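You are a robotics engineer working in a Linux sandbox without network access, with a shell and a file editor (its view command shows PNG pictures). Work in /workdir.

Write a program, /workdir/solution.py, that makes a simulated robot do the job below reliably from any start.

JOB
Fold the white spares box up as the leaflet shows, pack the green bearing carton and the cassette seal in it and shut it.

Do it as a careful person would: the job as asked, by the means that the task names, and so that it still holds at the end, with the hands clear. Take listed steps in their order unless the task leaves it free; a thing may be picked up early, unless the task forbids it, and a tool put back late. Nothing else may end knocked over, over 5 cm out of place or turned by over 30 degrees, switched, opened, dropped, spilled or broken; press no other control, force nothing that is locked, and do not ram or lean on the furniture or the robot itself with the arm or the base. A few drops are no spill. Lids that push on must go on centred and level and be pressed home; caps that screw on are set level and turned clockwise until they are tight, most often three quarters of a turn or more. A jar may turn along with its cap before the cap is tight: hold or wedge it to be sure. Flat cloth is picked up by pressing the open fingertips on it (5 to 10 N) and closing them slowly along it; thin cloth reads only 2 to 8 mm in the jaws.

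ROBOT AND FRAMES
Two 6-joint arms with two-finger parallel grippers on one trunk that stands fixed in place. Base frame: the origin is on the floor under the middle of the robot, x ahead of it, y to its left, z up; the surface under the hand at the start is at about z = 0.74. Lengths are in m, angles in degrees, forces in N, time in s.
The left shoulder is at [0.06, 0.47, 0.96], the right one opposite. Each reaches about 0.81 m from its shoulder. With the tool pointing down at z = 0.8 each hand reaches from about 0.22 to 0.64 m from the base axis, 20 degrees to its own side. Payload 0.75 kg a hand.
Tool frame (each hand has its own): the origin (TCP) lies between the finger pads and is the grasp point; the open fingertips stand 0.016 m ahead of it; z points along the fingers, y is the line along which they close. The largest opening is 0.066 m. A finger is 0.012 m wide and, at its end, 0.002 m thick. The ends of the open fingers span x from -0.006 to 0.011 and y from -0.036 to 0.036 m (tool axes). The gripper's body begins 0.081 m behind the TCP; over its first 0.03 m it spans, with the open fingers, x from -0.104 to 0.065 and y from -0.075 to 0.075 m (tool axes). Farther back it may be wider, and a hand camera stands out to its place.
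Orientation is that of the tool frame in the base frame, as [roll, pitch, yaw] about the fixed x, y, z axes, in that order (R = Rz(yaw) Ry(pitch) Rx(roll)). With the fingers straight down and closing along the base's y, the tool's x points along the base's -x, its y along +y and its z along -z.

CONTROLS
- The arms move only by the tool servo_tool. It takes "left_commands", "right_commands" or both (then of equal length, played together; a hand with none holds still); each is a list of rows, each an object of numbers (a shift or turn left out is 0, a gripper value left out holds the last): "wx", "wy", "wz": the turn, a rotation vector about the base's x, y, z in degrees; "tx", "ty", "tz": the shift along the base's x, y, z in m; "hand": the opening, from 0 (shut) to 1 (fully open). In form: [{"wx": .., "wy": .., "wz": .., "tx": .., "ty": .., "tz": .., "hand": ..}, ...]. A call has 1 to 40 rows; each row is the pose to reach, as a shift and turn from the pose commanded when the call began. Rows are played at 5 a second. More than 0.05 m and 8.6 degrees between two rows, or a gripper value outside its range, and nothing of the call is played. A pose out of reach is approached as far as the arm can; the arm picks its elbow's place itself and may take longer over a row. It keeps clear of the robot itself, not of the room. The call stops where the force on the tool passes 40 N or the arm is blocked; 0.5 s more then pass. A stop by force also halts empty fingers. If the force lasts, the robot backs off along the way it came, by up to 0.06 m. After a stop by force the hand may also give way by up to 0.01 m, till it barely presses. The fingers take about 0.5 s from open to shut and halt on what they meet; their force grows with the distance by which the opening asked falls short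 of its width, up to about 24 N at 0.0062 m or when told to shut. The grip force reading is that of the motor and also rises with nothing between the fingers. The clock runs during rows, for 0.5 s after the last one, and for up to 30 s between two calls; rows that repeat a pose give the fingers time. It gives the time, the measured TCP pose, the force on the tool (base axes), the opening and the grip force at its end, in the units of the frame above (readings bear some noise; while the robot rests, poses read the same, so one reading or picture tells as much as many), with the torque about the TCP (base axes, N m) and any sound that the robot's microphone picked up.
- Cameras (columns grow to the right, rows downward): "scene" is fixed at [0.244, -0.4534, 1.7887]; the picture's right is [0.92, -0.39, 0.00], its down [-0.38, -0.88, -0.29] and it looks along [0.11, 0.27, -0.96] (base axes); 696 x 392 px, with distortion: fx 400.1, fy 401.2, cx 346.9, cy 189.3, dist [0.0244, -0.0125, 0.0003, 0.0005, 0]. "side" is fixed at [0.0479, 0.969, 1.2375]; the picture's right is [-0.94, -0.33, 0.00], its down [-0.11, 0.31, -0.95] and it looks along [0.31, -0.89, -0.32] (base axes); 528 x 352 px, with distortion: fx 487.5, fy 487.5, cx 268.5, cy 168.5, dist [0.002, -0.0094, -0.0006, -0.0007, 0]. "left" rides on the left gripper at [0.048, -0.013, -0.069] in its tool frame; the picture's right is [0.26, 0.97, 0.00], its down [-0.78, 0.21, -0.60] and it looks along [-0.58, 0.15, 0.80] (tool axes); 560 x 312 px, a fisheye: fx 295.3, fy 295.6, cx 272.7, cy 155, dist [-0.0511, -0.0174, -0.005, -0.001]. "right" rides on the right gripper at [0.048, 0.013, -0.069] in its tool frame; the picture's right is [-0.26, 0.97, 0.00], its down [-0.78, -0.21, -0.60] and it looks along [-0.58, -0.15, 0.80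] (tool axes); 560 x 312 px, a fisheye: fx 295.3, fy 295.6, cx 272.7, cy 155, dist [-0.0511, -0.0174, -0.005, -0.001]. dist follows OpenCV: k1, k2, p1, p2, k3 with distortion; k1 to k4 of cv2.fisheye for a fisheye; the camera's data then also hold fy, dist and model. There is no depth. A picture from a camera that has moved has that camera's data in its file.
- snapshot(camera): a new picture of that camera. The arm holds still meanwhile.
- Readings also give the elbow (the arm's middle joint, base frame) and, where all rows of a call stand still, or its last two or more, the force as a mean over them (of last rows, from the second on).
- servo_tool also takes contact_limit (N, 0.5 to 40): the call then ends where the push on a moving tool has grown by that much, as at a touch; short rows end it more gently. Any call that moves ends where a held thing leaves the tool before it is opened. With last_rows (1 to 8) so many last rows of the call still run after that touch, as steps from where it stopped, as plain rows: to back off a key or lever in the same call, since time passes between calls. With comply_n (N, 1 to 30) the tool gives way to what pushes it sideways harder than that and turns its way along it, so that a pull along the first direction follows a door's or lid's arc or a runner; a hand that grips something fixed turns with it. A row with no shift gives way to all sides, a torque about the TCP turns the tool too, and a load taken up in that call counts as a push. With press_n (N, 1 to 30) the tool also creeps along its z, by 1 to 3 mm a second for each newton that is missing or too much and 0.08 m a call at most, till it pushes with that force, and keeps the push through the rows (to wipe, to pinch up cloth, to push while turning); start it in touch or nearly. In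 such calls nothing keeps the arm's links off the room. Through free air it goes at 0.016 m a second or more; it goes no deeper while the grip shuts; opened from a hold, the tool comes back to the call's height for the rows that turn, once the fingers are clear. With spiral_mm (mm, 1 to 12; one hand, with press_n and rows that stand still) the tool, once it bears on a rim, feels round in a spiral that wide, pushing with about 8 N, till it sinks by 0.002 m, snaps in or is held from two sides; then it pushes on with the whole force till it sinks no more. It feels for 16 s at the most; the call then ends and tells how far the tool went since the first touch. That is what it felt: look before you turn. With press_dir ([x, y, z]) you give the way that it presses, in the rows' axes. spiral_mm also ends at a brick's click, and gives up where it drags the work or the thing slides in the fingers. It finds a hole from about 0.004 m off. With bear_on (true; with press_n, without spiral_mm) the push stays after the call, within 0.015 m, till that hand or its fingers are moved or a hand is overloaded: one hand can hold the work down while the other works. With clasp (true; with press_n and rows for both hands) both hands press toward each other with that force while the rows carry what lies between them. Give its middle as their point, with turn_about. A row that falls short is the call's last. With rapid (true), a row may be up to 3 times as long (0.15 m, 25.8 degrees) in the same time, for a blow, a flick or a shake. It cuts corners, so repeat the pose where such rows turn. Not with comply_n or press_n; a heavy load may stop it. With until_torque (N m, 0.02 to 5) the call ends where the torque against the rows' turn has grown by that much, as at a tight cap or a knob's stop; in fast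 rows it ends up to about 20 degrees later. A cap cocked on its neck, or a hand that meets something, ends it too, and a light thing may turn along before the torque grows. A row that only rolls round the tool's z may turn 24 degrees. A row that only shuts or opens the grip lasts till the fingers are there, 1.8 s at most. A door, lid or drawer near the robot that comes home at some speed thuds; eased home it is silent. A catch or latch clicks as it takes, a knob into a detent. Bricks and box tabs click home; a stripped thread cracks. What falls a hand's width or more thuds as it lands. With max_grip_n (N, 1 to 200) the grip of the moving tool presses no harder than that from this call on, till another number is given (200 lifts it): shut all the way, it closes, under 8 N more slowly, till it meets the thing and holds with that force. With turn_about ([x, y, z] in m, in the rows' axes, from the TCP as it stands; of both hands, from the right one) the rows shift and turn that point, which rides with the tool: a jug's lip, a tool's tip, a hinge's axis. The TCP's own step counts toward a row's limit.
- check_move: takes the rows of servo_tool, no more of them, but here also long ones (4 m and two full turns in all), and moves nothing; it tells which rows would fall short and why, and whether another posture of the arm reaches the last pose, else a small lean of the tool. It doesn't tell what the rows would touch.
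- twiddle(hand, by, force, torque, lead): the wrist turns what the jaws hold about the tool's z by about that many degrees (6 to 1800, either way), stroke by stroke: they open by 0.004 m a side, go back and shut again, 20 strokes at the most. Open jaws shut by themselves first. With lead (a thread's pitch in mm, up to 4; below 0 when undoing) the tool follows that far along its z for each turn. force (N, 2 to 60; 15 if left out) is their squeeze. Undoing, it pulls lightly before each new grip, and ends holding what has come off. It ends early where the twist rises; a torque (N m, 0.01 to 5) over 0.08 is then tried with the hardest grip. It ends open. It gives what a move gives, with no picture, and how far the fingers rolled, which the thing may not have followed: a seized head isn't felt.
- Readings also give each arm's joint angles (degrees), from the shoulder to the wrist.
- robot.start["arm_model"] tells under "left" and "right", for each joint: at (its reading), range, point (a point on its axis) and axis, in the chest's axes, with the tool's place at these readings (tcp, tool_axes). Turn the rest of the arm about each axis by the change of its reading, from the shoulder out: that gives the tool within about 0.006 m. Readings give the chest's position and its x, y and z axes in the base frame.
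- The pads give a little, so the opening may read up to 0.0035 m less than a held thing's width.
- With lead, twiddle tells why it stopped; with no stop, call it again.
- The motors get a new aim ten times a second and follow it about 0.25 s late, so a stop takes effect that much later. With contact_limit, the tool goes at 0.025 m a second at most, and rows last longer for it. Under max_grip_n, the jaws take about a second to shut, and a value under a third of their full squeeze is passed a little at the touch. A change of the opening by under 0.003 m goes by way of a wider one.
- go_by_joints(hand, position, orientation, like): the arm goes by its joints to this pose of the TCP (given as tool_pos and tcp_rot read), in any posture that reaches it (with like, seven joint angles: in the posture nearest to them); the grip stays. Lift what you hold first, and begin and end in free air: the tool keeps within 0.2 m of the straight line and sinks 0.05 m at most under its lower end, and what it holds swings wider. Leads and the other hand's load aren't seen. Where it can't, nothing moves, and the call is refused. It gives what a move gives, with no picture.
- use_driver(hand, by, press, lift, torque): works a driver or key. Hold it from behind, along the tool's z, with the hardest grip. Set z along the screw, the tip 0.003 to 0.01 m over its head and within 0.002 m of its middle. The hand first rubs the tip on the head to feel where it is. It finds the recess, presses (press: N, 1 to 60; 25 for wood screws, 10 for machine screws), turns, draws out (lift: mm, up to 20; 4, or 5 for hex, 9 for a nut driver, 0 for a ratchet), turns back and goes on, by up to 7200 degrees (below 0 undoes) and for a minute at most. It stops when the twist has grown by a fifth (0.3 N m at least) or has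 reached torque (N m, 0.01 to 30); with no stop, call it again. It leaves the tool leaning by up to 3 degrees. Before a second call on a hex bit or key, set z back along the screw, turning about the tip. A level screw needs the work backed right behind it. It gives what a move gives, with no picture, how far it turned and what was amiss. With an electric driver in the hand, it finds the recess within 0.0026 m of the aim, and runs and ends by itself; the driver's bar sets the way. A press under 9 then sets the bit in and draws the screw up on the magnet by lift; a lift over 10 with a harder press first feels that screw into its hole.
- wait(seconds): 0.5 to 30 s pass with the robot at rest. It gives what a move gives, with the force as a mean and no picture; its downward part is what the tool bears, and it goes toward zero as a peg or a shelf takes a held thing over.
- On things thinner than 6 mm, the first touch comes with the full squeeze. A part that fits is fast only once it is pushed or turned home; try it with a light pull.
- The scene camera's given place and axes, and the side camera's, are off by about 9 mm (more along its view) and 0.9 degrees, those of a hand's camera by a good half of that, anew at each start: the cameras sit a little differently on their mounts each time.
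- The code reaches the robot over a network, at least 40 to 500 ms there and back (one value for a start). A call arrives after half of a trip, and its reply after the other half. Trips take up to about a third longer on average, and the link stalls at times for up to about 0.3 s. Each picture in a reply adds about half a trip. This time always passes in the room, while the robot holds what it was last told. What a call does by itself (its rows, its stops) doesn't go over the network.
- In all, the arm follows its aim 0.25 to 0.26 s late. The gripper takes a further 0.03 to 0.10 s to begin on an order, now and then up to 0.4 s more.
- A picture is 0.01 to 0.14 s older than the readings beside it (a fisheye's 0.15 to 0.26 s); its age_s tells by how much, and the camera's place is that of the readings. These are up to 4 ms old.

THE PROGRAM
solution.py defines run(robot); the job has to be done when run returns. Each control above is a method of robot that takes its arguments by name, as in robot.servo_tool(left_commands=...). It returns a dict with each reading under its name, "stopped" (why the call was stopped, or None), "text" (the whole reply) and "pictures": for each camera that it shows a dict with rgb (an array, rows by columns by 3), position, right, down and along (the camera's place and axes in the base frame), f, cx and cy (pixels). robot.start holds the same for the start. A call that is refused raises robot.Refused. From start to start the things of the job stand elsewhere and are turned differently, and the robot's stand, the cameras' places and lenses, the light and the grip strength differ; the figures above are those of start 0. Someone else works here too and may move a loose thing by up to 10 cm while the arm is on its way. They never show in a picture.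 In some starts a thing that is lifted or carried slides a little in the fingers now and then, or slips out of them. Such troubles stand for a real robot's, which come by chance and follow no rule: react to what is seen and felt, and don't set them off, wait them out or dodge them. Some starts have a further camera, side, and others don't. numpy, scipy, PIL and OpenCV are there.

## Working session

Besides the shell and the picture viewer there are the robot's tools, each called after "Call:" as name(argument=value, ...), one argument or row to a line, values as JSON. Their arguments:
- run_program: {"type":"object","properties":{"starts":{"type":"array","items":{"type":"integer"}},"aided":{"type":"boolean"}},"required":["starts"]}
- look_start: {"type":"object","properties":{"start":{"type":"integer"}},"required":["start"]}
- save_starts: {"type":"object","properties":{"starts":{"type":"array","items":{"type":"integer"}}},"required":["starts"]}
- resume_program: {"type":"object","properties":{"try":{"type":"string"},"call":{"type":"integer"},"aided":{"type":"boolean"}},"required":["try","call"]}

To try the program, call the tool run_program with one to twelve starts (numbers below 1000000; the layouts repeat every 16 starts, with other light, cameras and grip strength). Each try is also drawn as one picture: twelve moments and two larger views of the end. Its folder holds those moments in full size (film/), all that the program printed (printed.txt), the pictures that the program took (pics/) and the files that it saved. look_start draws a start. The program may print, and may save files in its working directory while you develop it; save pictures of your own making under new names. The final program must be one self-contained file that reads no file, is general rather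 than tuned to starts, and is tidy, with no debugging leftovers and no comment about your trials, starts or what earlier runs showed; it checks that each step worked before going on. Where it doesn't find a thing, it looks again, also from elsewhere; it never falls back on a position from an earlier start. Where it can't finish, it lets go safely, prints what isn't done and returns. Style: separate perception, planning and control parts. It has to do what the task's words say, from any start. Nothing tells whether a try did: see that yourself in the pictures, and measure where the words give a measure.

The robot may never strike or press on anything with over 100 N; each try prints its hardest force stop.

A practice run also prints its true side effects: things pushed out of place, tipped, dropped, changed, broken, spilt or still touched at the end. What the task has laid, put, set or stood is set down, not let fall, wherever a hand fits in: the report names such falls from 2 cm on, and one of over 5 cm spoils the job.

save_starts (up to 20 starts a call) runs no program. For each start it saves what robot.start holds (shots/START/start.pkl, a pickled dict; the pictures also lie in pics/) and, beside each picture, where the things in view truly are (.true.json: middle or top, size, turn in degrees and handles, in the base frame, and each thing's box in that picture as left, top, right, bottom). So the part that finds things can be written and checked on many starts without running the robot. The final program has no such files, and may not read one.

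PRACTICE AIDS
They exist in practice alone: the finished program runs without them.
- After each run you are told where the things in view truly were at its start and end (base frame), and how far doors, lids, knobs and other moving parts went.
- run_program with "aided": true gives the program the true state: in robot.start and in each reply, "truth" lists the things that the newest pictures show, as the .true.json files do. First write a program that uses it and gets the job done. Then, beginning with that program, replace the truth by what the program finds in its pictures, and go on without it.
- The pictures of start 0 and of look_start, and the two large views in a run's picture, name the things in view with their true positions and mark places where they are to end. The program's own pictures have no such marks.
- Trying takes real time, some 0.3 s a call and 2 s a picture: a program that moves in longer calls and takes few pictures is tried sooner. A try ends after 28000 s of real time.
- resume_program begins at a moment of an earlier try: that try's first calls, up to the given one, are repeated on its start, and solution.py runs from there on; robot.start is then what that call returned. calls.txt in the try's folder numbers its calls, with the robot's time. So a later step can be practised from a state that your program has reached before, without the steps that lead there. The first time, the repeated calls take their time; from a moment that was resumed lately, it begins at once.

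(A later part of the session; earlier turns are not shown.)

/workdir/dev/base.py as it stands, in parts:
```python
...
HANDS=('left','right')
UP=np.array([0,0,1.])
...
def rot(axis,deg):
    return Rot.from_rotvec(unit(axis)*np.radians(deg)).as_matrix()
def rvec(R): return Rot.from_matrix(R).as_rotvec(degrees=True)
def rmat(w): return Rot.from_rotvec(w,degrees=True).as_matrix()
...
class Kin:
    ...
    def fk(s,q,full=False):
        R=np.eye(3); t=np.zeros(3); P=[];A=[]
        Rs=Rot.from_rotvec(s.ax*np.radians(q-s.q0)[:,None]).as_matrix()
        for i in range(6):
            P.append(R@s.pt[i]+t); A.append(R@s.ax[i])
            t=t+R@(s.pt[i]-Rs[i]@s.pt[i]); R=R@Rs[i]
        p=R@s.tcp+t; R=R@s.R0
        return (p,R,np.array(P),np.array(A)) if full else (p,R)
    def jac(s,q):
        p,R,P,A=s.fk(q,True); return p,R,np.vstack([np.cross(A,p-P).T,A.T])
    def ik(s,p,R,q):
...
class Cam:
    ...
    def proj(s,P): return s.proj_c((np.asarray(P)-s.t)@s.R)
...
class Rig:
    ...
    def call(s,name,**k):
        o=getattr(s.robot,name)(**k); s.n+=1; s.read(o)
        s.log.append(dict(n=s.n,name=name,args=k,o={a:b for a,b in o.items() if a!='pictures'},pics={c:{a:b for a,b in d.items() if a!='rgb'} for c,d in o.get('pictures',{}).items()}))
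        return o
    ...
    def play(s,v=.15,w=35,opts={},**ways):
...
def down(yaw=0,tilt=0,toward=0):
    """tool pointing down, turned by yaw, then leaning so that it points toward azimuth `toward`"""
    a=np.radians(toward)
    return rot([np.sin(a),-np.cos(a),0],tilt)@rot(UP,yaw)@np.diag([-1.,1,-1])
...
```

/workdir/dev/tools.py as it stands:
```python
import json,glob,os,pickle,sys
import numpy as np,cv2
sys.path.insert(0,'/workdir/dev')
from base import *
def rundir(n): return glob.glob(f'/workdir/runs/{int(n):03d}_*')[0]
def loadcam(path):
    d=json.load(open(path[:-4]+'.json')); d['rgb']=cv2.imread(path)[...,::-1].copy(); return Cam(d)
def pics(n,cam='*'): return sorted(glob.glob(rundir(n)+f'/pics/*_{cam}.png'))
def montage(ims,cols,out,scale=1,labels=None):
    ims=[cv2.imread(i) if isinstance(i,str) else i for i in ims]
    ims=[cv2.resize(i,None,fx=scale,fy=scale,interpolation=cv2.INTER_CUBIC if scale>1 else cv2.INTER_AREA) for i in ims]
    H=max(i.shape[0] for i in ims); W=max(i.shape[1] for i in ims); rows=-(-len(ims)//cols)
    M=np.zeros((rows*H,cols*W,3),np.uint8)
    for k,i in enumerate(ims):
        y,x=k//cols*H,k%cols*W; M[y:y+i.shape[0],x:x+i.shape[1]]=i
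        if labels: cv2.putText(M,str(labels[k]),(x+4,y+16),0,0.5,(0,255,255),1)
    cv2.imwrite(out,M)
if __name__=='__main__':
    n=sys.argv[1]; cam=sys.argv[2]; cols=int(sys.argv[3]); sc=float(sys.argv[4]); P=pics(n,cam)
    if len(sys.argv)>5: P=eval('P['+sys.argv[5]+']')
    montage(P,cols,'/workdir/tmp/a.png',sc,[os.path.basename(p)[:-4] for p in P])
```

View /workdir/tmp/a.png

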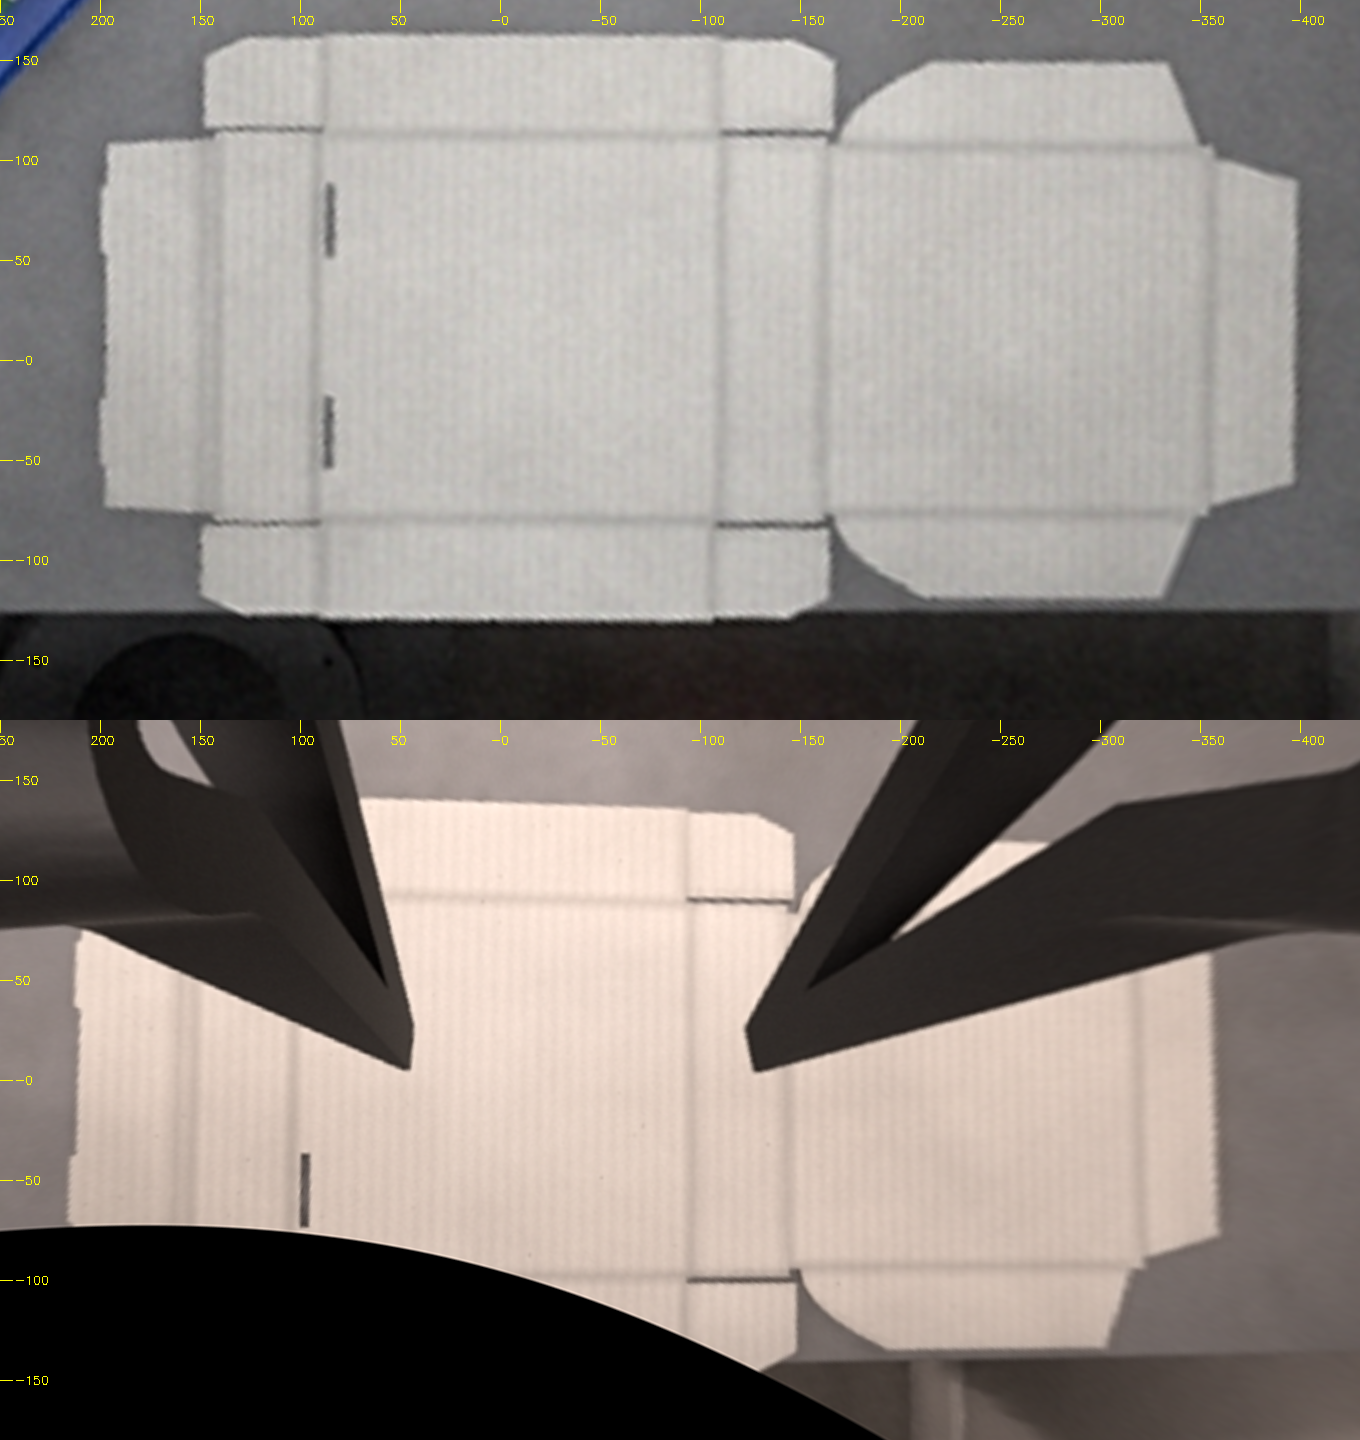

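```bash
cd /workdir; cat > dev/boxm.py <<'EOF'
from base import *
T=0.0027
def _mirror(half): return half+[(-x,y) for x,y in half[::-1]]
def _panels():
    P={}
    def add(n,parent,pt,ax,poly): P[n]=dict(parent=parent,pt=np.array([*pt,0])/1e3,ax=np.array([*ax,0.]),poly=np.array(poly,float)/1e3)
    add('base',None,(0,0),(1,0),_mirror([(96.5,-101.5),(96.5,101.5)]))
    add('front','base',(0,101.5),(1,0),_mirror([(97,101.5),(97,152)]))
    add('top','front',(0,152),(1,0),_mirror([(94,152),(94,158)]))
    add('inner','top',(0,158),(1,0),_mirror([(94,158),(91.5,205.5),(70,205.5),(69,208),(37,208),(36,205.5)]))
    add('back','base',(0,-101.5),(-1,0),_mirror([(96.5,-101.5),(96.5,-152)]))
    add('lid','back',(0,-152),(-1,0),_mirror([(92,-152),(92,-344)]))
    add('flap','lid',(0,-344),(-1,0),_mirror([(86,-344),(76,-387)]))
    for s,n in((1,'far'),(-1,'near')):
        m=lambda L:[(s*x,y) for x,y in L]
        add(n,'base',(s*96.5,0),(0,-s),m([(96.5,-98),(146.5,-98),(146.5,98),(96.5,98)]))
        for e,k in((1,'_fe'),(-1,'_be')):
            add(n+k,n,(0,e*98),(e,0),m([(99.5,e*98),(144.5,e*98),(144.5,e*135),(135,e*157),(99.5,e*157)]))
        add(n+'_w','lid',(s*92,0),(0,-s),m([(92,-160),(103,-163),(114,-171),(125,-186),(134,-206),(134,-323),(92,-338)]))
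    return P
PANELS=_panels()
TRUE={'front wall':'front','wall top':'top','inner wall':'inner','back wall':'back','lid':'lid','lid flap':'flap','left side':'far','right side':'near','left front ear':'far_fe','right front ear':'near_fe','left back ear':'far_be','right back ear':'near_be','left lid wing':'far_w','right lid wing':'near_w'}
def poses(ang):
    """panel -> (R,t) from blank coordinates (mid-plane z=0) to box coordinates"""
    out={}
    for n,p in PANELS.items():
        if p['parent'] is None: out[n]=(np.eye(3),np.zeros(3)); continue
        R0,t0=out[p['parent']]; R=rot(p['ax'],ang.get(n,0)); out[n]=(R0@R,t0+R0@(p['pt']-R@p['pt']))
    return out
def outline():
    h=[(36,205.5),(37,208),(69,208),(70,205.5),(91.5,205.5),(94,158),(94,152),None,(99.5,157),(135,157),(144.5,135),(144.5,98),None,(146.5,98),(146.5,-98),None,(144.5,-98),(144.5,-135),(135,-157),(99.5,-157),None,
       (103,-163),(114,-171),(125,-186),(134,-206),(134,-323),(92,-338),None,(86,-344),(76,-387),(0,-387),None,(0,205.5),(36,205.5)]
    pts=[];tan=[];nrm=[]
    for a,b in zip(h,h[1:]):
        if a is None or b is None: continue
        a,b=np.array(a)/1e3,np.array(b)/1e3; L=np.linalg.norm(b-a); d=(b-a)/L
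        for u in np.arange(0.003,L-0.002,0.004):
            for s in(1,-1):
                p=a+d*u; pts.append([s*p[0],p[1],T/2]); tan.append([s*d[0],d[1],0]); nrm.append([-s*d[1],d[0],0])
    return np.array(pts),np.array(tan),np.array(nrm)
def lines():
    L=[((-90,y),(90,y)) for y in(-101.5,-152)]+[((-80,-344),(80,-344)),((-30,101.5),(30,101.5))]
    for s in(1,-1): L+=[((s*96.5,-90),(s*96.5,90)),((s*92,-165),(s*92,-335)),((s*98.3,102),(s*98.3,148)),((s*98,-102),(s*98,-148)),((s*38,94),(s*68,94))]
    pts=[];tan=[];nrm=[]
    for a,b in L:
        a,b=np.array(a)/1e3,np.array(b)/1e3; l=np.linalg.norm(b-a); d=(b-a)/l
        for u in np.arange(0,l,0.005): pts.append([*(a+d*u),T/2]); tan.append([*d,0]); nrm.append([-d[1],d[0],0])
    return np.array(pts),np.array(tan),np.array(nrm)
EOF
cat > tmp/pnp.py <<'EOF'
import sys; sys.path.insert(0,'/workdir/dev')
from tools import *; from boxm import *
from scipy.ndimage import map_coordinates, gaussian_filter
import copy
OP,OT,ON=outline(); LP,LT,LN=lines()
def fingermask(paths):
    ims=np.array([cv2.imread(p).mean(2) for p in paths]); m=(np.percentile(ims,90,axis=0)<np.percentile(ims,90)*0.45).astype(np.uint8)
    return cv2.dilate(m,np.ones((9,9),np.uint8))
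def fit(cam,c,th,mask):
    cam=copy.copy(cam); g=np.log(cam.rgb.mean(2)+8); g1=gaussian_filter(g,0.8); Rb=rot(UP,th)
    P=np.r_[OP,LP]@Rb.T+c; Tn=np.r_[OT,LT]@Rb.T; N=np.r_[ON,LN]@Rb.T; isl=np.arange(len(P))>=len(OP)
    t0,R0=cam.t.copy(),cam.R.copy(); H,W=g.shape; x=np.zeros(6)
    def setp(x): cam.t=t0+x[:3]; cam.R=rmat(x[3:])@R0
    for rng in (40,40,30,25,20,15,10,8,6,5,4,4,3,3):
        setp(x); uv=cam.proj(P); t=cam.proj(P+Tn*1e-3)-uv; n=np.c_[-t[:,1],t[:,0]]; n/=np.linalg.norm(n,axis=1)[:,None]
        n*=np.sign(((cam.proj(P+N*1e-3)-uv)*n).sum(1))[:,None]
        s=np.arange(-rng-3,rng+3.01,.5); S=uv[:,None]+n[:,None]*s[None,:,None]
        pr=map_coordinates(g1,[S[...,1],S[...,0]],order=1,mode='nearest'); mk=map_coordinates(mask,[S[...,1],S[...,0]],order=0,cval=1)
        e=np.where(isl[:,None],((pr[:,:-12]+pr[:,12:])/2-pr[:,6:-6])*8,pr[:,4:-8]-pr[:,8:-4]); e[(mk[:,6:-6]|mk[:,:-12]|mk[:,12:])>0]=0
        k=e.argmax(1); i=np.arange(len(P)); kk=np.clip(k,1,e.shape[1]-2); a,b,cc=e[i,kk-1],e[i,kk],e[i,kk+1]
        d=s[6:-6][kk]+0.5*np.clip((a-cc)/(2*(a-2*b+cc)-1e-9),-.5,.5); ok=(b>0.15)&(k==kk)&(((P-cam.t)@cam.R)[:,2]>0.03)&(a>0)&(cc>0)
        if rng>6: ok&=~isl
        tg=uv+n*d[:,None]
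        for _ in range(3):
            def res(x): setp(x); return ((cam.proj(P[ok])-tg[ok])*n[ok]).sum(1)
            r=res(x); J=np.array([(res(x+np.eye(6)[j]*h)-r)/h for j,h in enumerate([1e-4]*3+[1e-2]*3)]).T
            w=1/(1+(r/max(0.7,rng/4))**2); Pm=np.diag([1/0.01**2]*3+[1/4.**2]*3)*(rng**2/3)
            x-=np.linalg.solve(J.T@(J*w[:,None])+Pm,J.T@(w*r)+Pm@x)
    r=res(x); return cam,x,ok,r,P
if __name__=='__main__':
    log=pickle.load(open(rundir(3)+'/log.pkl','rb')); out=[]; data=[]
    for h in('right','left','scene'):
        Ps=pics(3,h)[1:]; snaps=[i for i,l in enumerate(log) if l['name']=='snapshot' and l['args']['camera']==h]
        mask=fingermask(Ps[:-1]) if h!='scene' else np.zeros((392,696),np.uint8)
        for p,i in zip(Ps,snaps):
            c0=loadcam(p); cam,x,ok,r,P=fit(c0,[0.389,-0.094,0.7414],-0.4,mask)
            im=c0.rgb[...,::-1].copy()
            for u,o in zip(cam.proj(P),ok):
                if np.abs(u).max()<2000: cv2.circle(im,tuple(u.round().astype(int)),1,(0,255,0) if o else (0,0,255),-1)
            out.append(im[:312,:560])
            if h=='scene': print(x,ok.sum(),np.median(abs(r))); continue
            o=log[i-1]['o']; tp=np.array(o[h+'_tool_pos']); R=Rot.from_euler('xyz',o[h+'_tcp_rot'],degrees=True).as_matrix()
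            dR=cam.R@c0.R.T; tcp=cam.t+dR@(tp-c0.t)
            print(h,i,ok.sum(),np.median(abs(r)).round(2),'dTCP',((tcp-tp)*1e3).round(1),'drot',x[3:].round(1),'tool',(R.T@x[3:]).round(1),(R.T@(tcp-tp)*1e3).round(1),np.round(o[h+'_joint angles'])[[0,1,3,4,5,6]])
    montage(out,4,'tmp/a.png',0.7)
EOF
python tmp/pnp.py
```

```text
right 2 387 0.22 dTCP [-2.8  4.9  4.6] drot [-2.3 -1.7  0.6] tool [ 2.3 -1.7  0.4] [ 4.5  4.9 -3.1] [ 41.  48.  44.  17. 107.  44.]
right 4 227 0.23 dTCP [-1.3  4.7  8.1] drot [-2.7 -0.2  1.5] tool [ 3.1 -0.2 -0.2] [ 4.8  4.7 -6.7] [15. 21. 90.  7. 93. 15.]
right 6 376 0.17 dTCP [-5.   5.9  4.9] drot [-2.1 -1.6  1. ] tool [ 2.1 -1.6 -1. ] [ 5.   5.9 -4.9] [46. 34. 65.  0. 81. 45.]
right 8 303 0.25 dTCP [-2.9  3.   6.6] drot [-2.1 -1.1  2. ] tool [ 2.7 -1.1 -1. ] [ 5.4  3.1 -4.8] [35. 33. 90. 14. 78. 30.]
right 10 218 0.26 dTCP [-4.   4.5  6.5] drot [-2.3 -0.9  1.7] tool [ 2.7 -0.9 -1. ] [ 5.6  4.5 -5.1] [31. 42. 71.  8. 80. 29.]
right 12 118 0.19 dTCP [-2.6  4.8 10. ] drot [-2.5  0.3  1.9] tool [ 3.1  0.3 -0.6] [ 6.7  4.8 -7.8] [ 5. 38. 84.  3. 84.  5.]
right 14 188 0.23 dTCP [-3.1  3.7 10.2] drot [-2.2  0.1  2.4] tool [ 3.   0.2 -1.2] [ 7.2  3.8 -7.9] [  7.  22. 111.   4.  72.   5.]
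right 16 175 0.19 dTCP [-7.5  1.1  3.4] drot [-2.  -2.1  0.8] tool [ 2.8 -0.8 -0.8] [ 5.9  4.7 -3.4] [59. 60. 36.  1. 84. 29.]
right 18 111 0.17 dTCP [-9.6  2.2  1.4] drot [-2.6 -1.7  0.7] tool [ 2.8 -0.1 -1.6] [ 6.6  6.9 -2.7] [52. 59. 43. -0. 60. 22.]
right 20 193 0.19 dTCP [-4.9 -6.5  5.8] drot [-2.7 -1.7  1.7] tool [ 1.7  2.8 -1.5] [ 6.5  5.2 -5.5] [ 47.  38.  76.   2.  68. -44.]
right 22 242 0.17 dTCP [-13.   -1.4   0.8] drot [-2.  -1.1  2.5] tool [ 0.6  0.9 -3.2] [ 7.9  9.1 -5.1] [ 46.  24. 107.   8.  21. -11.]
right 24 343 0.21 dTCP [-2.4  8.   6.6] drot [-1.8 -1.3  2.2] tool [ 0.8 -2.  -2.2] [ 6.   5.7 -6.6] [39. 24. 99. -1. 57. 69.]
right 26 385 0.21 dTCP [-2.6  5.6  4.6] drot [-2.3 -1.5  0.6] tool [ 2.3 -1.6  0.5] [ 4.4  5.6 -3.1] [ 41.  47.  45.  17. 107.  43.]
left 30 276 0.17 dTCP [ 0.8  2.1 -4.5] drot [ 0.  -0.3  0.3] tool [-0.2 -0.2 -0.3] [0.8 2.  4.5] [47. 31. 70. -1. 79.  3.]
left 32 325 0.19 dTCP [ 3.2  2.1 -5.6] drot [ 0.2 -0.2  0.5] tool [-0.4 -0.  -0.4] [1.1 3.9 5.5] [55. 35. 70. -3. 55. 11.]
left 34 173 0.17 dTCP [ 2.1  3.5 -5.4] drot [ 0.4 -0.1  0.5] tool [-0.5 -0.1 -0.4] [-1.5  4.2  5.2] [51. 37. 75. -1. 58. 52.]
left 36 308 0.26 dTCP [ 2.6  1.7 -5.8] drot [-0.2 -0.1  0.6] tool [-0.1 -0.2 -0.6] [1.6 2.7 5.8] [ 57.  37.  78.  -0.  66. -32.]
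left 38 294 0.18 dTCP [ 5.4  4.3 -5.8] drot [ 0.2 -0.1  0.8] tool [-0.6  0.1 -0.5] [3.1 6.9 5.1] [ 58.  42.  78. -13.  27.  19.]
left 40 186 0.21 dTCP [ 1.   2.8 -4.9] drot [ 0.2 -0.4  0.6] tool [-0.3 -0.3 -0.6] [-0.3  3.2  4.8] [53. 40. 78.  8. 70. 20.]
left 42 122 0.3 dTCP [ 1.7  3.4 -5.6] drot [-0.   0.2  0.8] tool [ 0.3  0.1 -0.8] [-0.7  4.1  5.3] [53. 40. 78.  8. 71. 20.]
[-0.00258431  0.00115304 -0.00129235  0.37424647  0.71352649  0.289407  ] 709 0.1214532221050569
```

View /workdir/tmp/a.png

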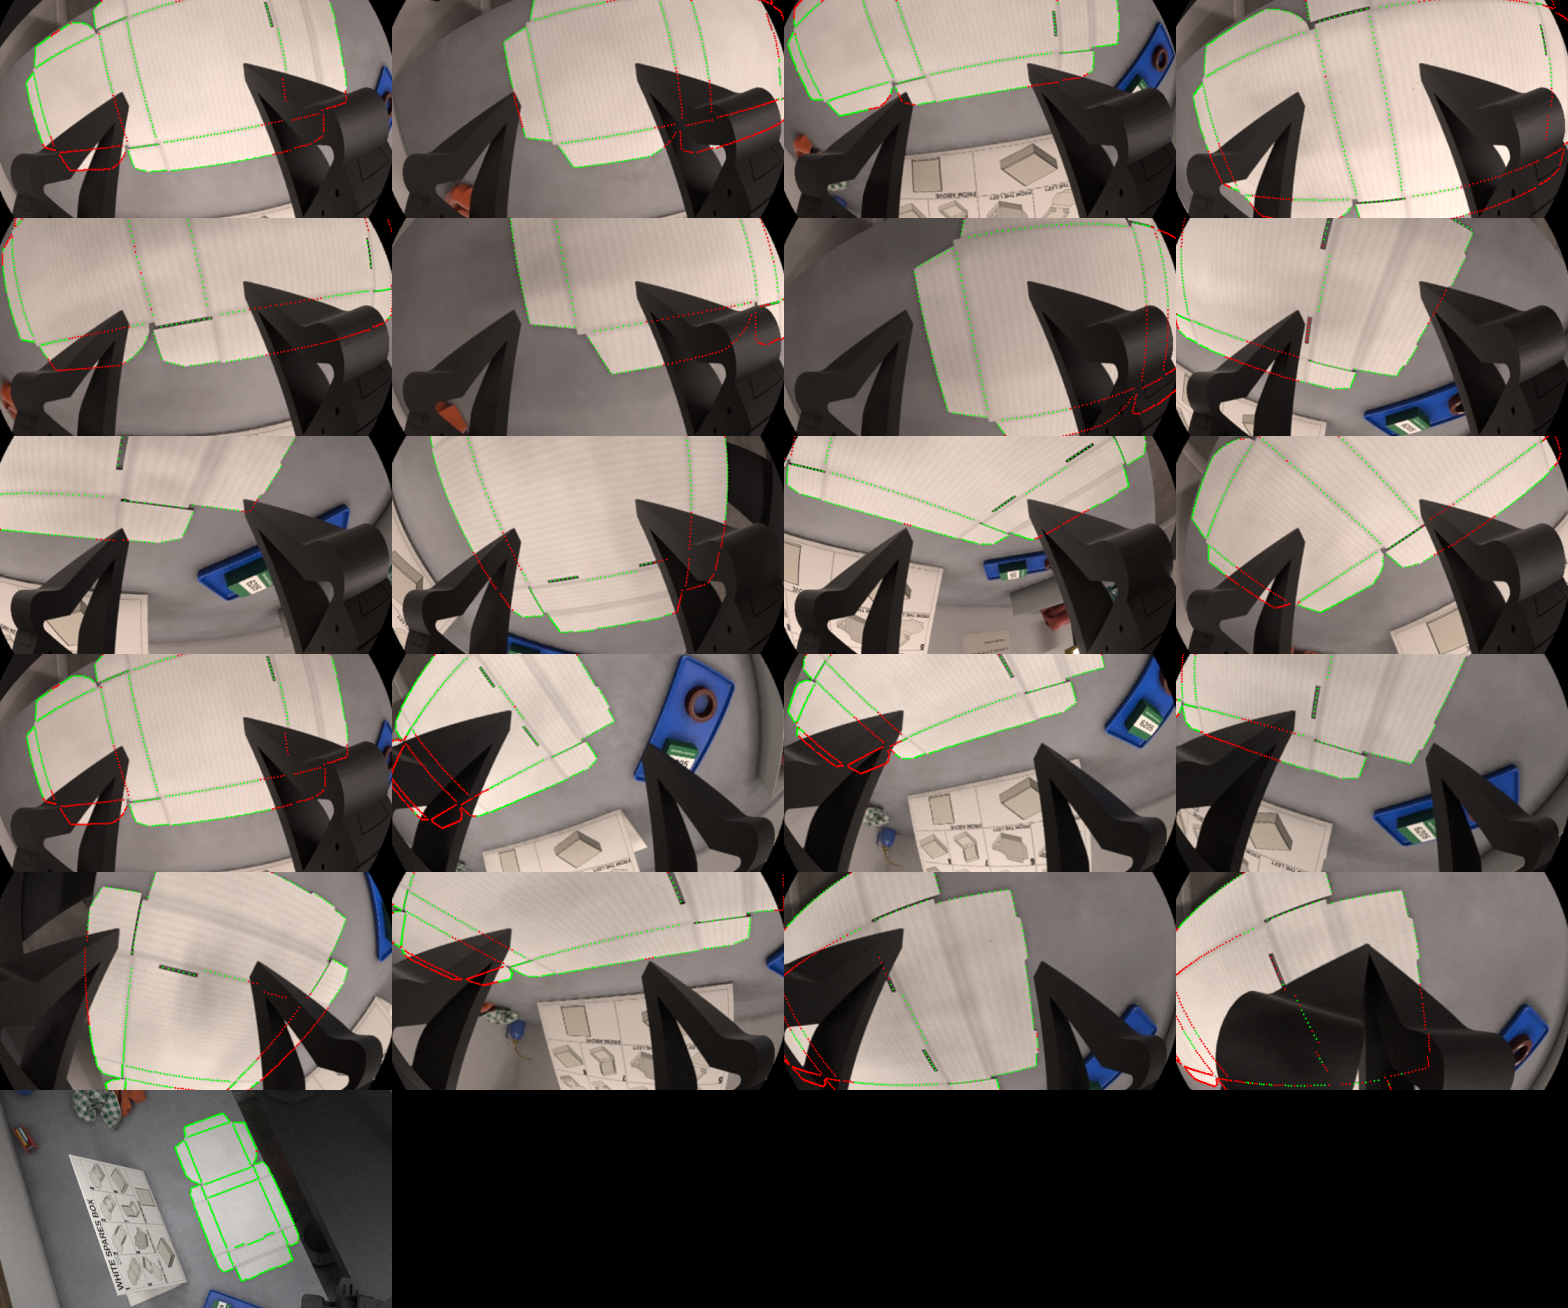

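```bash
cd /workdir; cat > tmp/cal.py <<'EOF'
import sys; sys.path.insert(0,'/workdir/dev'); sys.path.insert(0,'/workdir/tmp')
from pnp import *
np.set_printoptions(precision=2,suppress=True,linewidth=170)
log=pickle.load(open(rundir(3)+'/log.pkl','rb')); st=pickle.load(open('shots/7/start.pkl','rb'))
for h in HANDS:
    kin=Kin(st['arm_model'][h],np.array([0,0,.96]))
    Ps=pics(3,h)[1:]; snaps=[i for i,l in enumerate(log) if l['name']=='snapshot' and l['args']['camera']==h]
    mask=fingermask(Ps[:-1]); A=[];b=[]
    for p,i in list(zip(Ps,snaps))[:13 if h=='right' else 6]:
        c0=loadcam(p); cam,x,ok,r,P=fit(c0,[0.389,-0.094,0.7414],-0.4,mask)
        o=log[i-1]['o']; tp=np.array(o[h+'_tool_pos']); R=Rot.from_euler('xyz',o[h+'_tcp_rot'],degrees=True).as_matrix()
        q=np.array(o[h+'_joint angles'])[[0,1,3,4,5,6]]; pf,Rf,J=kin.jac(q)
        dR=cam.R@c0.R.T; tcp=cam.t+dR@(tp-c0.t)
        cp,cR=log[i-1]['cmd'][h]; qc,_=kin.ik(cp,cR,q); qm,_=kin.ik(tp,R,q)
        print('fk-read',(pf-tp)*1e3,rvec(Rf@R.T),'mount',R.T@(c0.t-tp)*1e3,'qerr',qm-qc,'tau',J.T@np.r_[o[h+'_force'],o[h+'_torque']])
        M=np.zeros((6,12)); M[:,:6]=J*np.radians(1); M[:3,:6]*=1e3; M[3:,:6]*=57.3; M[:3,6:9]=R; M[3:,9:]=R
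        W=np.array([1,1,1,4,4,4.]); A.append(M*W[:,None]); b.append(np.r_[(tcp-tp)*1e3,x[3:]]*W)
    A=np.vstack(A); b=np.concatenate(b); x=np.linalg.solve(A.T@A+np.diag([1/4]*6+[1/16]*3+[4]*3),A.T@b)
    print(h,x); print((b-A@x).reshape(-1,6)/W)
EOF
python tmp/cal.py
```

```text
fk-read [0.19 0.32 0.09] [0.01 0.02 0.  ] mount [ 47.31 -13.07 -68.8 ] qerr [ 0.02 -0.41  1.1  -0.7  -0.45  0.36] tau [0.23 1.04 3.02 0.07 1.88 0.  ]
fk-read [-0.03  0.01 -0.62] [0.03 0.01 0.01] mount [ 48.15 -13.13 -68.45] qerr [ 0.23 -0.51  0.4  -0.82  0.26  0.38] tau [ 0.31 -2.19 -1.86  0.12 -0.57  0.02]
fk-read [ 0.34 -0.    0.6 ] [-0.02  0.02 -0.05] mount [ 48.41 -12.58 -68.52] qerr [ 0.17  0.14 -0.74 -1.15  1.08  0.47] tau [ 0.75 -1.7  -1.53  0.11 -0.53 -0.07]
fk-read [ 0.32  0.22 -0.25] [0.01 0.02 0.01] mount [ 47.62 -12.66 -68.81] qerr [-0.22  1.05  0.62 -0.28 -0.53  0.3 ] tau [-0.4   0.52 -2.41 -0.12 -2.2   0.03]
fk-read [0.04 0.05 0.18] [ 0.02  0.07 -0.04] mount [ 47.4  -12.62 -68.71] qerr [ 0.07 -0.36  1.49 -2.18  0.3   2.28] tau [-0.67 -0.16  2.49  0.02  1.66  0.02]
fk-read [-0.3  -0.04 -0.05] [-0.05 -0.01 -0.02] mount [ 48.3  -12.91 -68.71] qerr [ 0.18  1.21  0.7  -0.97 -0.1   0.14] tau [ 0.24  1.65 -0.05 -0.02 -0.92 -0.05]
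left [-0.43  0.3   0.11  0.32 -0.09 -0.09  0.11  0.82  2.04 -0.45 -0.42  0.01]
[[-1.36 -0.67  0.7  -0.02 -0.11 -0.07]
 [-0.18 -0.49  0.01  0.06 -0.   -0.08]
 [ 0.13  0.35  0.07 -0.07 -0.07 -0.08]
 [ 0.08 -0.69 -0.62  0.15 -0.05  0.1 ]
 [ 1.34  1.39 -0.26  0.1   0.04  0.01]
 [-0.42 -0.21 -0.04 -0.06 -0.23  0.15]]
fk-read [ 0.05 -0.09  0.12] [ 0.01 -0.05  0.02] mount [ 46.65  13.84 -70.06] qerr [ 0.02 -0.46  0.92 -0.24 -0.66  0.28] tau [ 0.3   1.14  2.98 -0.34  2.51  0.06]
fk-read [ 0.19 -0.04  0.05] [ 0.02 -0.04  0.03] mount [ 47.31  12.88 -69.07] qerr [-0.38  0.65 -0.06  0.69  0.27  0.08] tau [-0.47 -0.12 -2.96  0.08 -1.82  0.05]
fk-read [-0.1   0.22  0.26] [0.06 0.01 0.01] mount [ 46.65  13.1  -69.16] qerr [ 0.11 -0.78  1.42  0.22 -0.42 -0.42] tau [-0.09  0.97  3.04  0.08  2.08  0.01]
fk-read [-0.14  0.16  0.2 ] [ 0.01  0.01 -0.  ] mount [ 47.7   13.03 -69.  ] qerr [ 0.1  -1.15  0.79  0.09 -0.52  0.34] tau [-0.06 -1.48 -1.45  0.1  -0.32  0.  ]
fk-read [ 0.41  0.28 -0.03] [ 0.08 -0.09  0.06] mount [ 46.31  13.05 -69.51] qerr [-0.07 -1.    1.87  0.63 -0.73 -0.01] tau [ 0.24  1.29  3.27 -0.03  2.04  0.03]
fk-read [ 0.1  -0.18 -0.2 ] [-0.    0.03 -0.05] mount [ 47.3   12.86 -69.44] qerr [-0.57  0.83  0.37  0.68 -0.65 -0.29] tau [-0.27  0.36 -2.73  0.02 -2.36  0.05]
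fk-read [-0.02 -0.03  0.17] [ 0.01 -0.04 -0.1 ] mount [ 47.59  13.04 -68.79] qerr [-0.39  0.22  0.15  0.46  0.1  -0.6 ] tau [ 0.01  0.13 -2.6   0.02 -1.71 -0.04]
fk-read [ 0.35 -0.3  -0.38] [-0.03  0.07 -0.01] mount [ 46.11  12.98 -69.57] qerr [-0.08 -1.7   3.8   0.64 -2.   -0.14] tau [ 0.12  2.3   3.71  0.09  3.07 -0.  ]
fk-read [-0.31  0.15  0.26] [0.03 0.   0.03] mount [ 47.1   12.83 -69.19] qerr [-0.24  1.88  0.08  0.39  0.02 -0.14] tau [-0.44 -0.83 -4.07 -0.06 -3.75  0.05]
fk-read [-0.22 -0.05 -0.11] [0.03 0.01 0.03] mount [ 48.2   12.01 -69.02] qerr [-0.44  1.62 -0.47  1.6   0.65 -0.86] tau [-0.05 -0.07 -3.22  0.12 -2.58  0.05]
fk-read [-0.46 -0.34 -0.65] [-0.05 -0.01  0.16] mount [ 47.73  12.27 -68.93] qerr [-0.58  0.81  0.05  3.72  0.77 -3.82] tau [-0.39  0.73 -2.65  0.06 -1.39  0.05]
fk-read [-0.17 -0.44 -0.02] [ 0.03  0.07 -0.02] mount [ 47.31  12.76 -69.36] qerr [ 0.42 -0.99  1.46 -0.74 -0.81  0.62] tau [ 0.43  0.48  2.46  0.09  1.38 -0.03]
fk-read [-0.07 -0.31  0.15] [ 0.03  0.01 -0.03] mount [ 47.09  13.34 -69.72] qerr [-0.25 -1.01  2.01 -0.3  -1.04 -0.13] tau [ 0.85  1.16  3.   -0.16  2.52  0.03]
right [ 0.84  0.44 -0.41 -2.84  0.29  0.34  7.01  7.05 -7.33 -0.05  0.24  0.02]
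[[-0.23 -0.32 -0.41  0.12 -0.26 -0.05]
 [ 0.38  2.05  0.49  0.04 -0.   -0.1 ]
 [-0.    0.1  -0.61  0.04 -0.01  0.11]
 [-0.4  -0.32  0.39  0.09 -0.18 -0.08]
 [ 0.02  0.07  0.55  0.13 -0.05  0.04]
 [ 0.09  1.72  2.15  0.01  0.01 -0.14]
 [-0.84  1.59  1.9  -0.   -0.15 -0.07]
 [ 1.16 -0.47 -1.53 -0.23 -0.03  0.  ]
 [ 2.11  0.83 -1.72 -0.65 -0.03 -0.4 ]
 [ 0.32  1.61  0.22 -0.49 -0.01  0.02]
 [ 1.08 -1.38 -0.04 -0.24 -0.06  0.13]
 [-1.73 -0.58  0.69  0.15 -0.25  0.19]
 [-0.11  0.42 -0.42  0.15 -0.15 -0.11]]
```

```bash
cd /workdir; cat > solution.py <<'EOF'
import sys, pickle, os
sys.path.insert(0,'/workdir/dev')
from base import *
np.set_printoptions(precision=2,suppress=True,linewidth=170)
def run(robot):
    r=Rig(robot); rng=np.random.default_rng(0); D=[]
    def rec(tag):
        for h in HANDS:
            qc,_=r.kin[h].ik(r.cp[h],r.cR[h],r.q[h]); J=r.kin[h].jac(r.q[h])[2]
            D.append((tag,h,qc,r.q[h].copy(),J.T@np.r_[r.o[h+'_force'],r.o[h+'_torque']],r.p[h],r.cp[h]))
    try:
        for pl,pr,t in(((0.36,0.15,0.86),(0.36,-0.2,0.86),5),((0.5,0.14,0.86),(0.53,-0.2,0.86),25)):
            r.play(left=[(pl,down(-45,t,-45))],right=[(pr,down(30,t,30))]); rec('go')
            for k in range(3): r.call('wait',seconds=1.0); rec('wait')
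            q={h:r.kin[h].ik(r.cp[h],r.cR[h],r.q[h])[0] for h in HANDS}
            for js in((0,1,5),(2,3),(4,)):
                for s in [1]*6+[-1]*10+[1]*4:
                    for h in HANDS:
                        for j in js: q[h][j]+=s*0.8*(-1 if j in(1,2) else 1)
                    r.play(**{h:[r.kin[h].fk(q[h])] for h in HANDS}); rec(str(js))
    finally:
        pickle.dump(D,open('D.pkl','wb'))
EOF
```

```text
(no output)
```

Call:
run_program(
  starts=[7],
)

```text
start 7: the program ran to its end; ended at 146 s after 128 calls; force stops 0; side effects: none; picture: runs/004_start7/film.png
truly, at the start (base frame, m): white spares box middle [0.389, -0.094, 0.741], turned 180.0 degrees; green bearing carton middle [0.58, 0.174, 0.754], turned 51.0 degrees; white spares box inside top [0.389, -0.096, 0.743], turned 180.0 degrees; cassette seal middle [0.509, 0.238, 0.752], turned -132.0 degrees; teal t-shirt middle [0.423, 0.552, 0.794], its own corners (two of the hem, then the upper outer ends) [[0.483, 0.559, 0.746], [0.472, 0.585, 0.745], [0.504, 0.553, 0.758], [0.461, 0.648, 0.783]], the middle of its top edge [0.403, 0.602, 0.848], 10% lying open; white spares box right side middle [0.267, -0.093, 0.741], turned to 0.0 degrees (shut 90.0, open 0.0); white spares box right back ear middle [0.267, -0.219, 0.741], turned to 0.0 degrees (shut 90.0, open 0.0); white spares box back wall middle [0.388, -0.221, 0.741], turned to -0.0 degrees (shut 90.0, open 0.0); white spares box right front ear middle [0.269, 0.034, 0.741], turned to -0.0 degrees (shut 90.0, open 0.0); white spares box front wall middle [0.39, 0.033, 0.741], turned to -0.0 degrees (shut 90.0, open 0.0); white spares box left side middle [0.511, -0.095, 0.741], turned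 to 0.0 degrees (shut 90.0, open 0.0); white spares box left back ear middle [0.51, -0.221, 0.741], turned to 0.0 degrees (shut 90.0, open 0.0); white spares box right lid wing middle [0.275, -0.345, 0.741], turned to 0.0 degrees (shut 90.0, open 0.0); white spares box lid middle [0.387, -0.342, 0.741], turned to 0.0 degrees (shut 90.0, open 0.0); grey laundry tote middle [0.53, 0.54, 0.782], turned 180.0 degrees; white spares box wall top middle [0.39, 0.061, 0.741], turned to -0.0 degrees (shut 90.0, open 0.0)
truly, at the end (base frame, m): white spares box middle [0.389, -0.094, 0.741], turned 180.0 degrees; green bearing carton middle [0.58, 0.174, 0.754], turned 51.0 degrees; white spares box inside top [0.389, -0.096, 0.743], turned 180.0 degrees; cassette seal middle [0.509, 0.238, 0.752], turned -132.0 degrees; white spares box left back ear middle [0.51, -0.221, 0.741], turned to 0.0 degrees (shut 90.0, open 0.0); blue order tray middle [0.545, 0.206, 0.746], turned 48.0 degrees; white spares box left side middle [0.511, -0.095, 0.741], turned to 0.0 degrees (shut 90.0, open 0.0); white spares box left front ear middle [0.512, 0.032, 0.741], turned to -0.0 degrees (shut 90.0, open 0.0); white spares box inner wall middle [0.391, 0.089, 0.741], turned to 0.0 degrees (shut 90.0, open 0.0); white spares box wall top middle [0.39, 0.061, 0.741], turned to -0.0 degrees (shut 90.0, open 0.0); white spares box back wall middle [0.388, -0.221, 0.741], turned to -0.0 degrees (shut 90.0, open 0.0); white spares box left lid wing middle [0.499, -0.347, 0.741], turned to 0.0 degrees (shut 90.0, open 0.0); white spares box front wall middle [0.39, 0.033, 0.741], turned to -0.0 degrees (shut 90.0, open 0.0); box leaflet middle [0.746, -0.161, 0.873], turned -89.0 degrees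; white spares box lid middle [0.387, -0.342, 0.741], turned to 0.0 degrees (shut 90.0, open 0.0); white spares box right front ear middle [0.269, 0.034, 0.741], turned to -0.0 degrees (shut 90.0, open 0.0)
truly, parts that move: white spares box right side turns from 90 (shut) to 0 (open) degrees: 0 at the start, 0 to 0 on the way, 0 at the end; white spares box right back ear turns from 90 (shut) to 0 (open) degrees: 0 at the start, 0 to 0 on the way, 0 at the end; white spares box back wall turns from 90 (shut) to 0 (open) degrees: -0 at the start, -0 to -0 on the way, -0 at the end; white spares box right front ear turns from 90 (shut) to 0 (open) degrees: -0 at the start, -0 to -0 on the way, -0 at the end; white spares box front wall turns from 90 (shut) to 0 (open) degrees: -0 at the start, -0 to -0 on the way, -0 at the end; white spares box left side turns from 90 (shut) to 0 (open) degrees: 0 at the start, 0 to 0 on the way, 0 at the end; white spares box left back ear turns from 90 (shut) to 0 (open) degrees: 0 at the start, 0 to 0 on the way, 0 at the end; white spares box right lid wing turns from 90 (shut) to 0 (open) degrees: 0 at the start, 0 to 0 on the way, 0 at the end
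```

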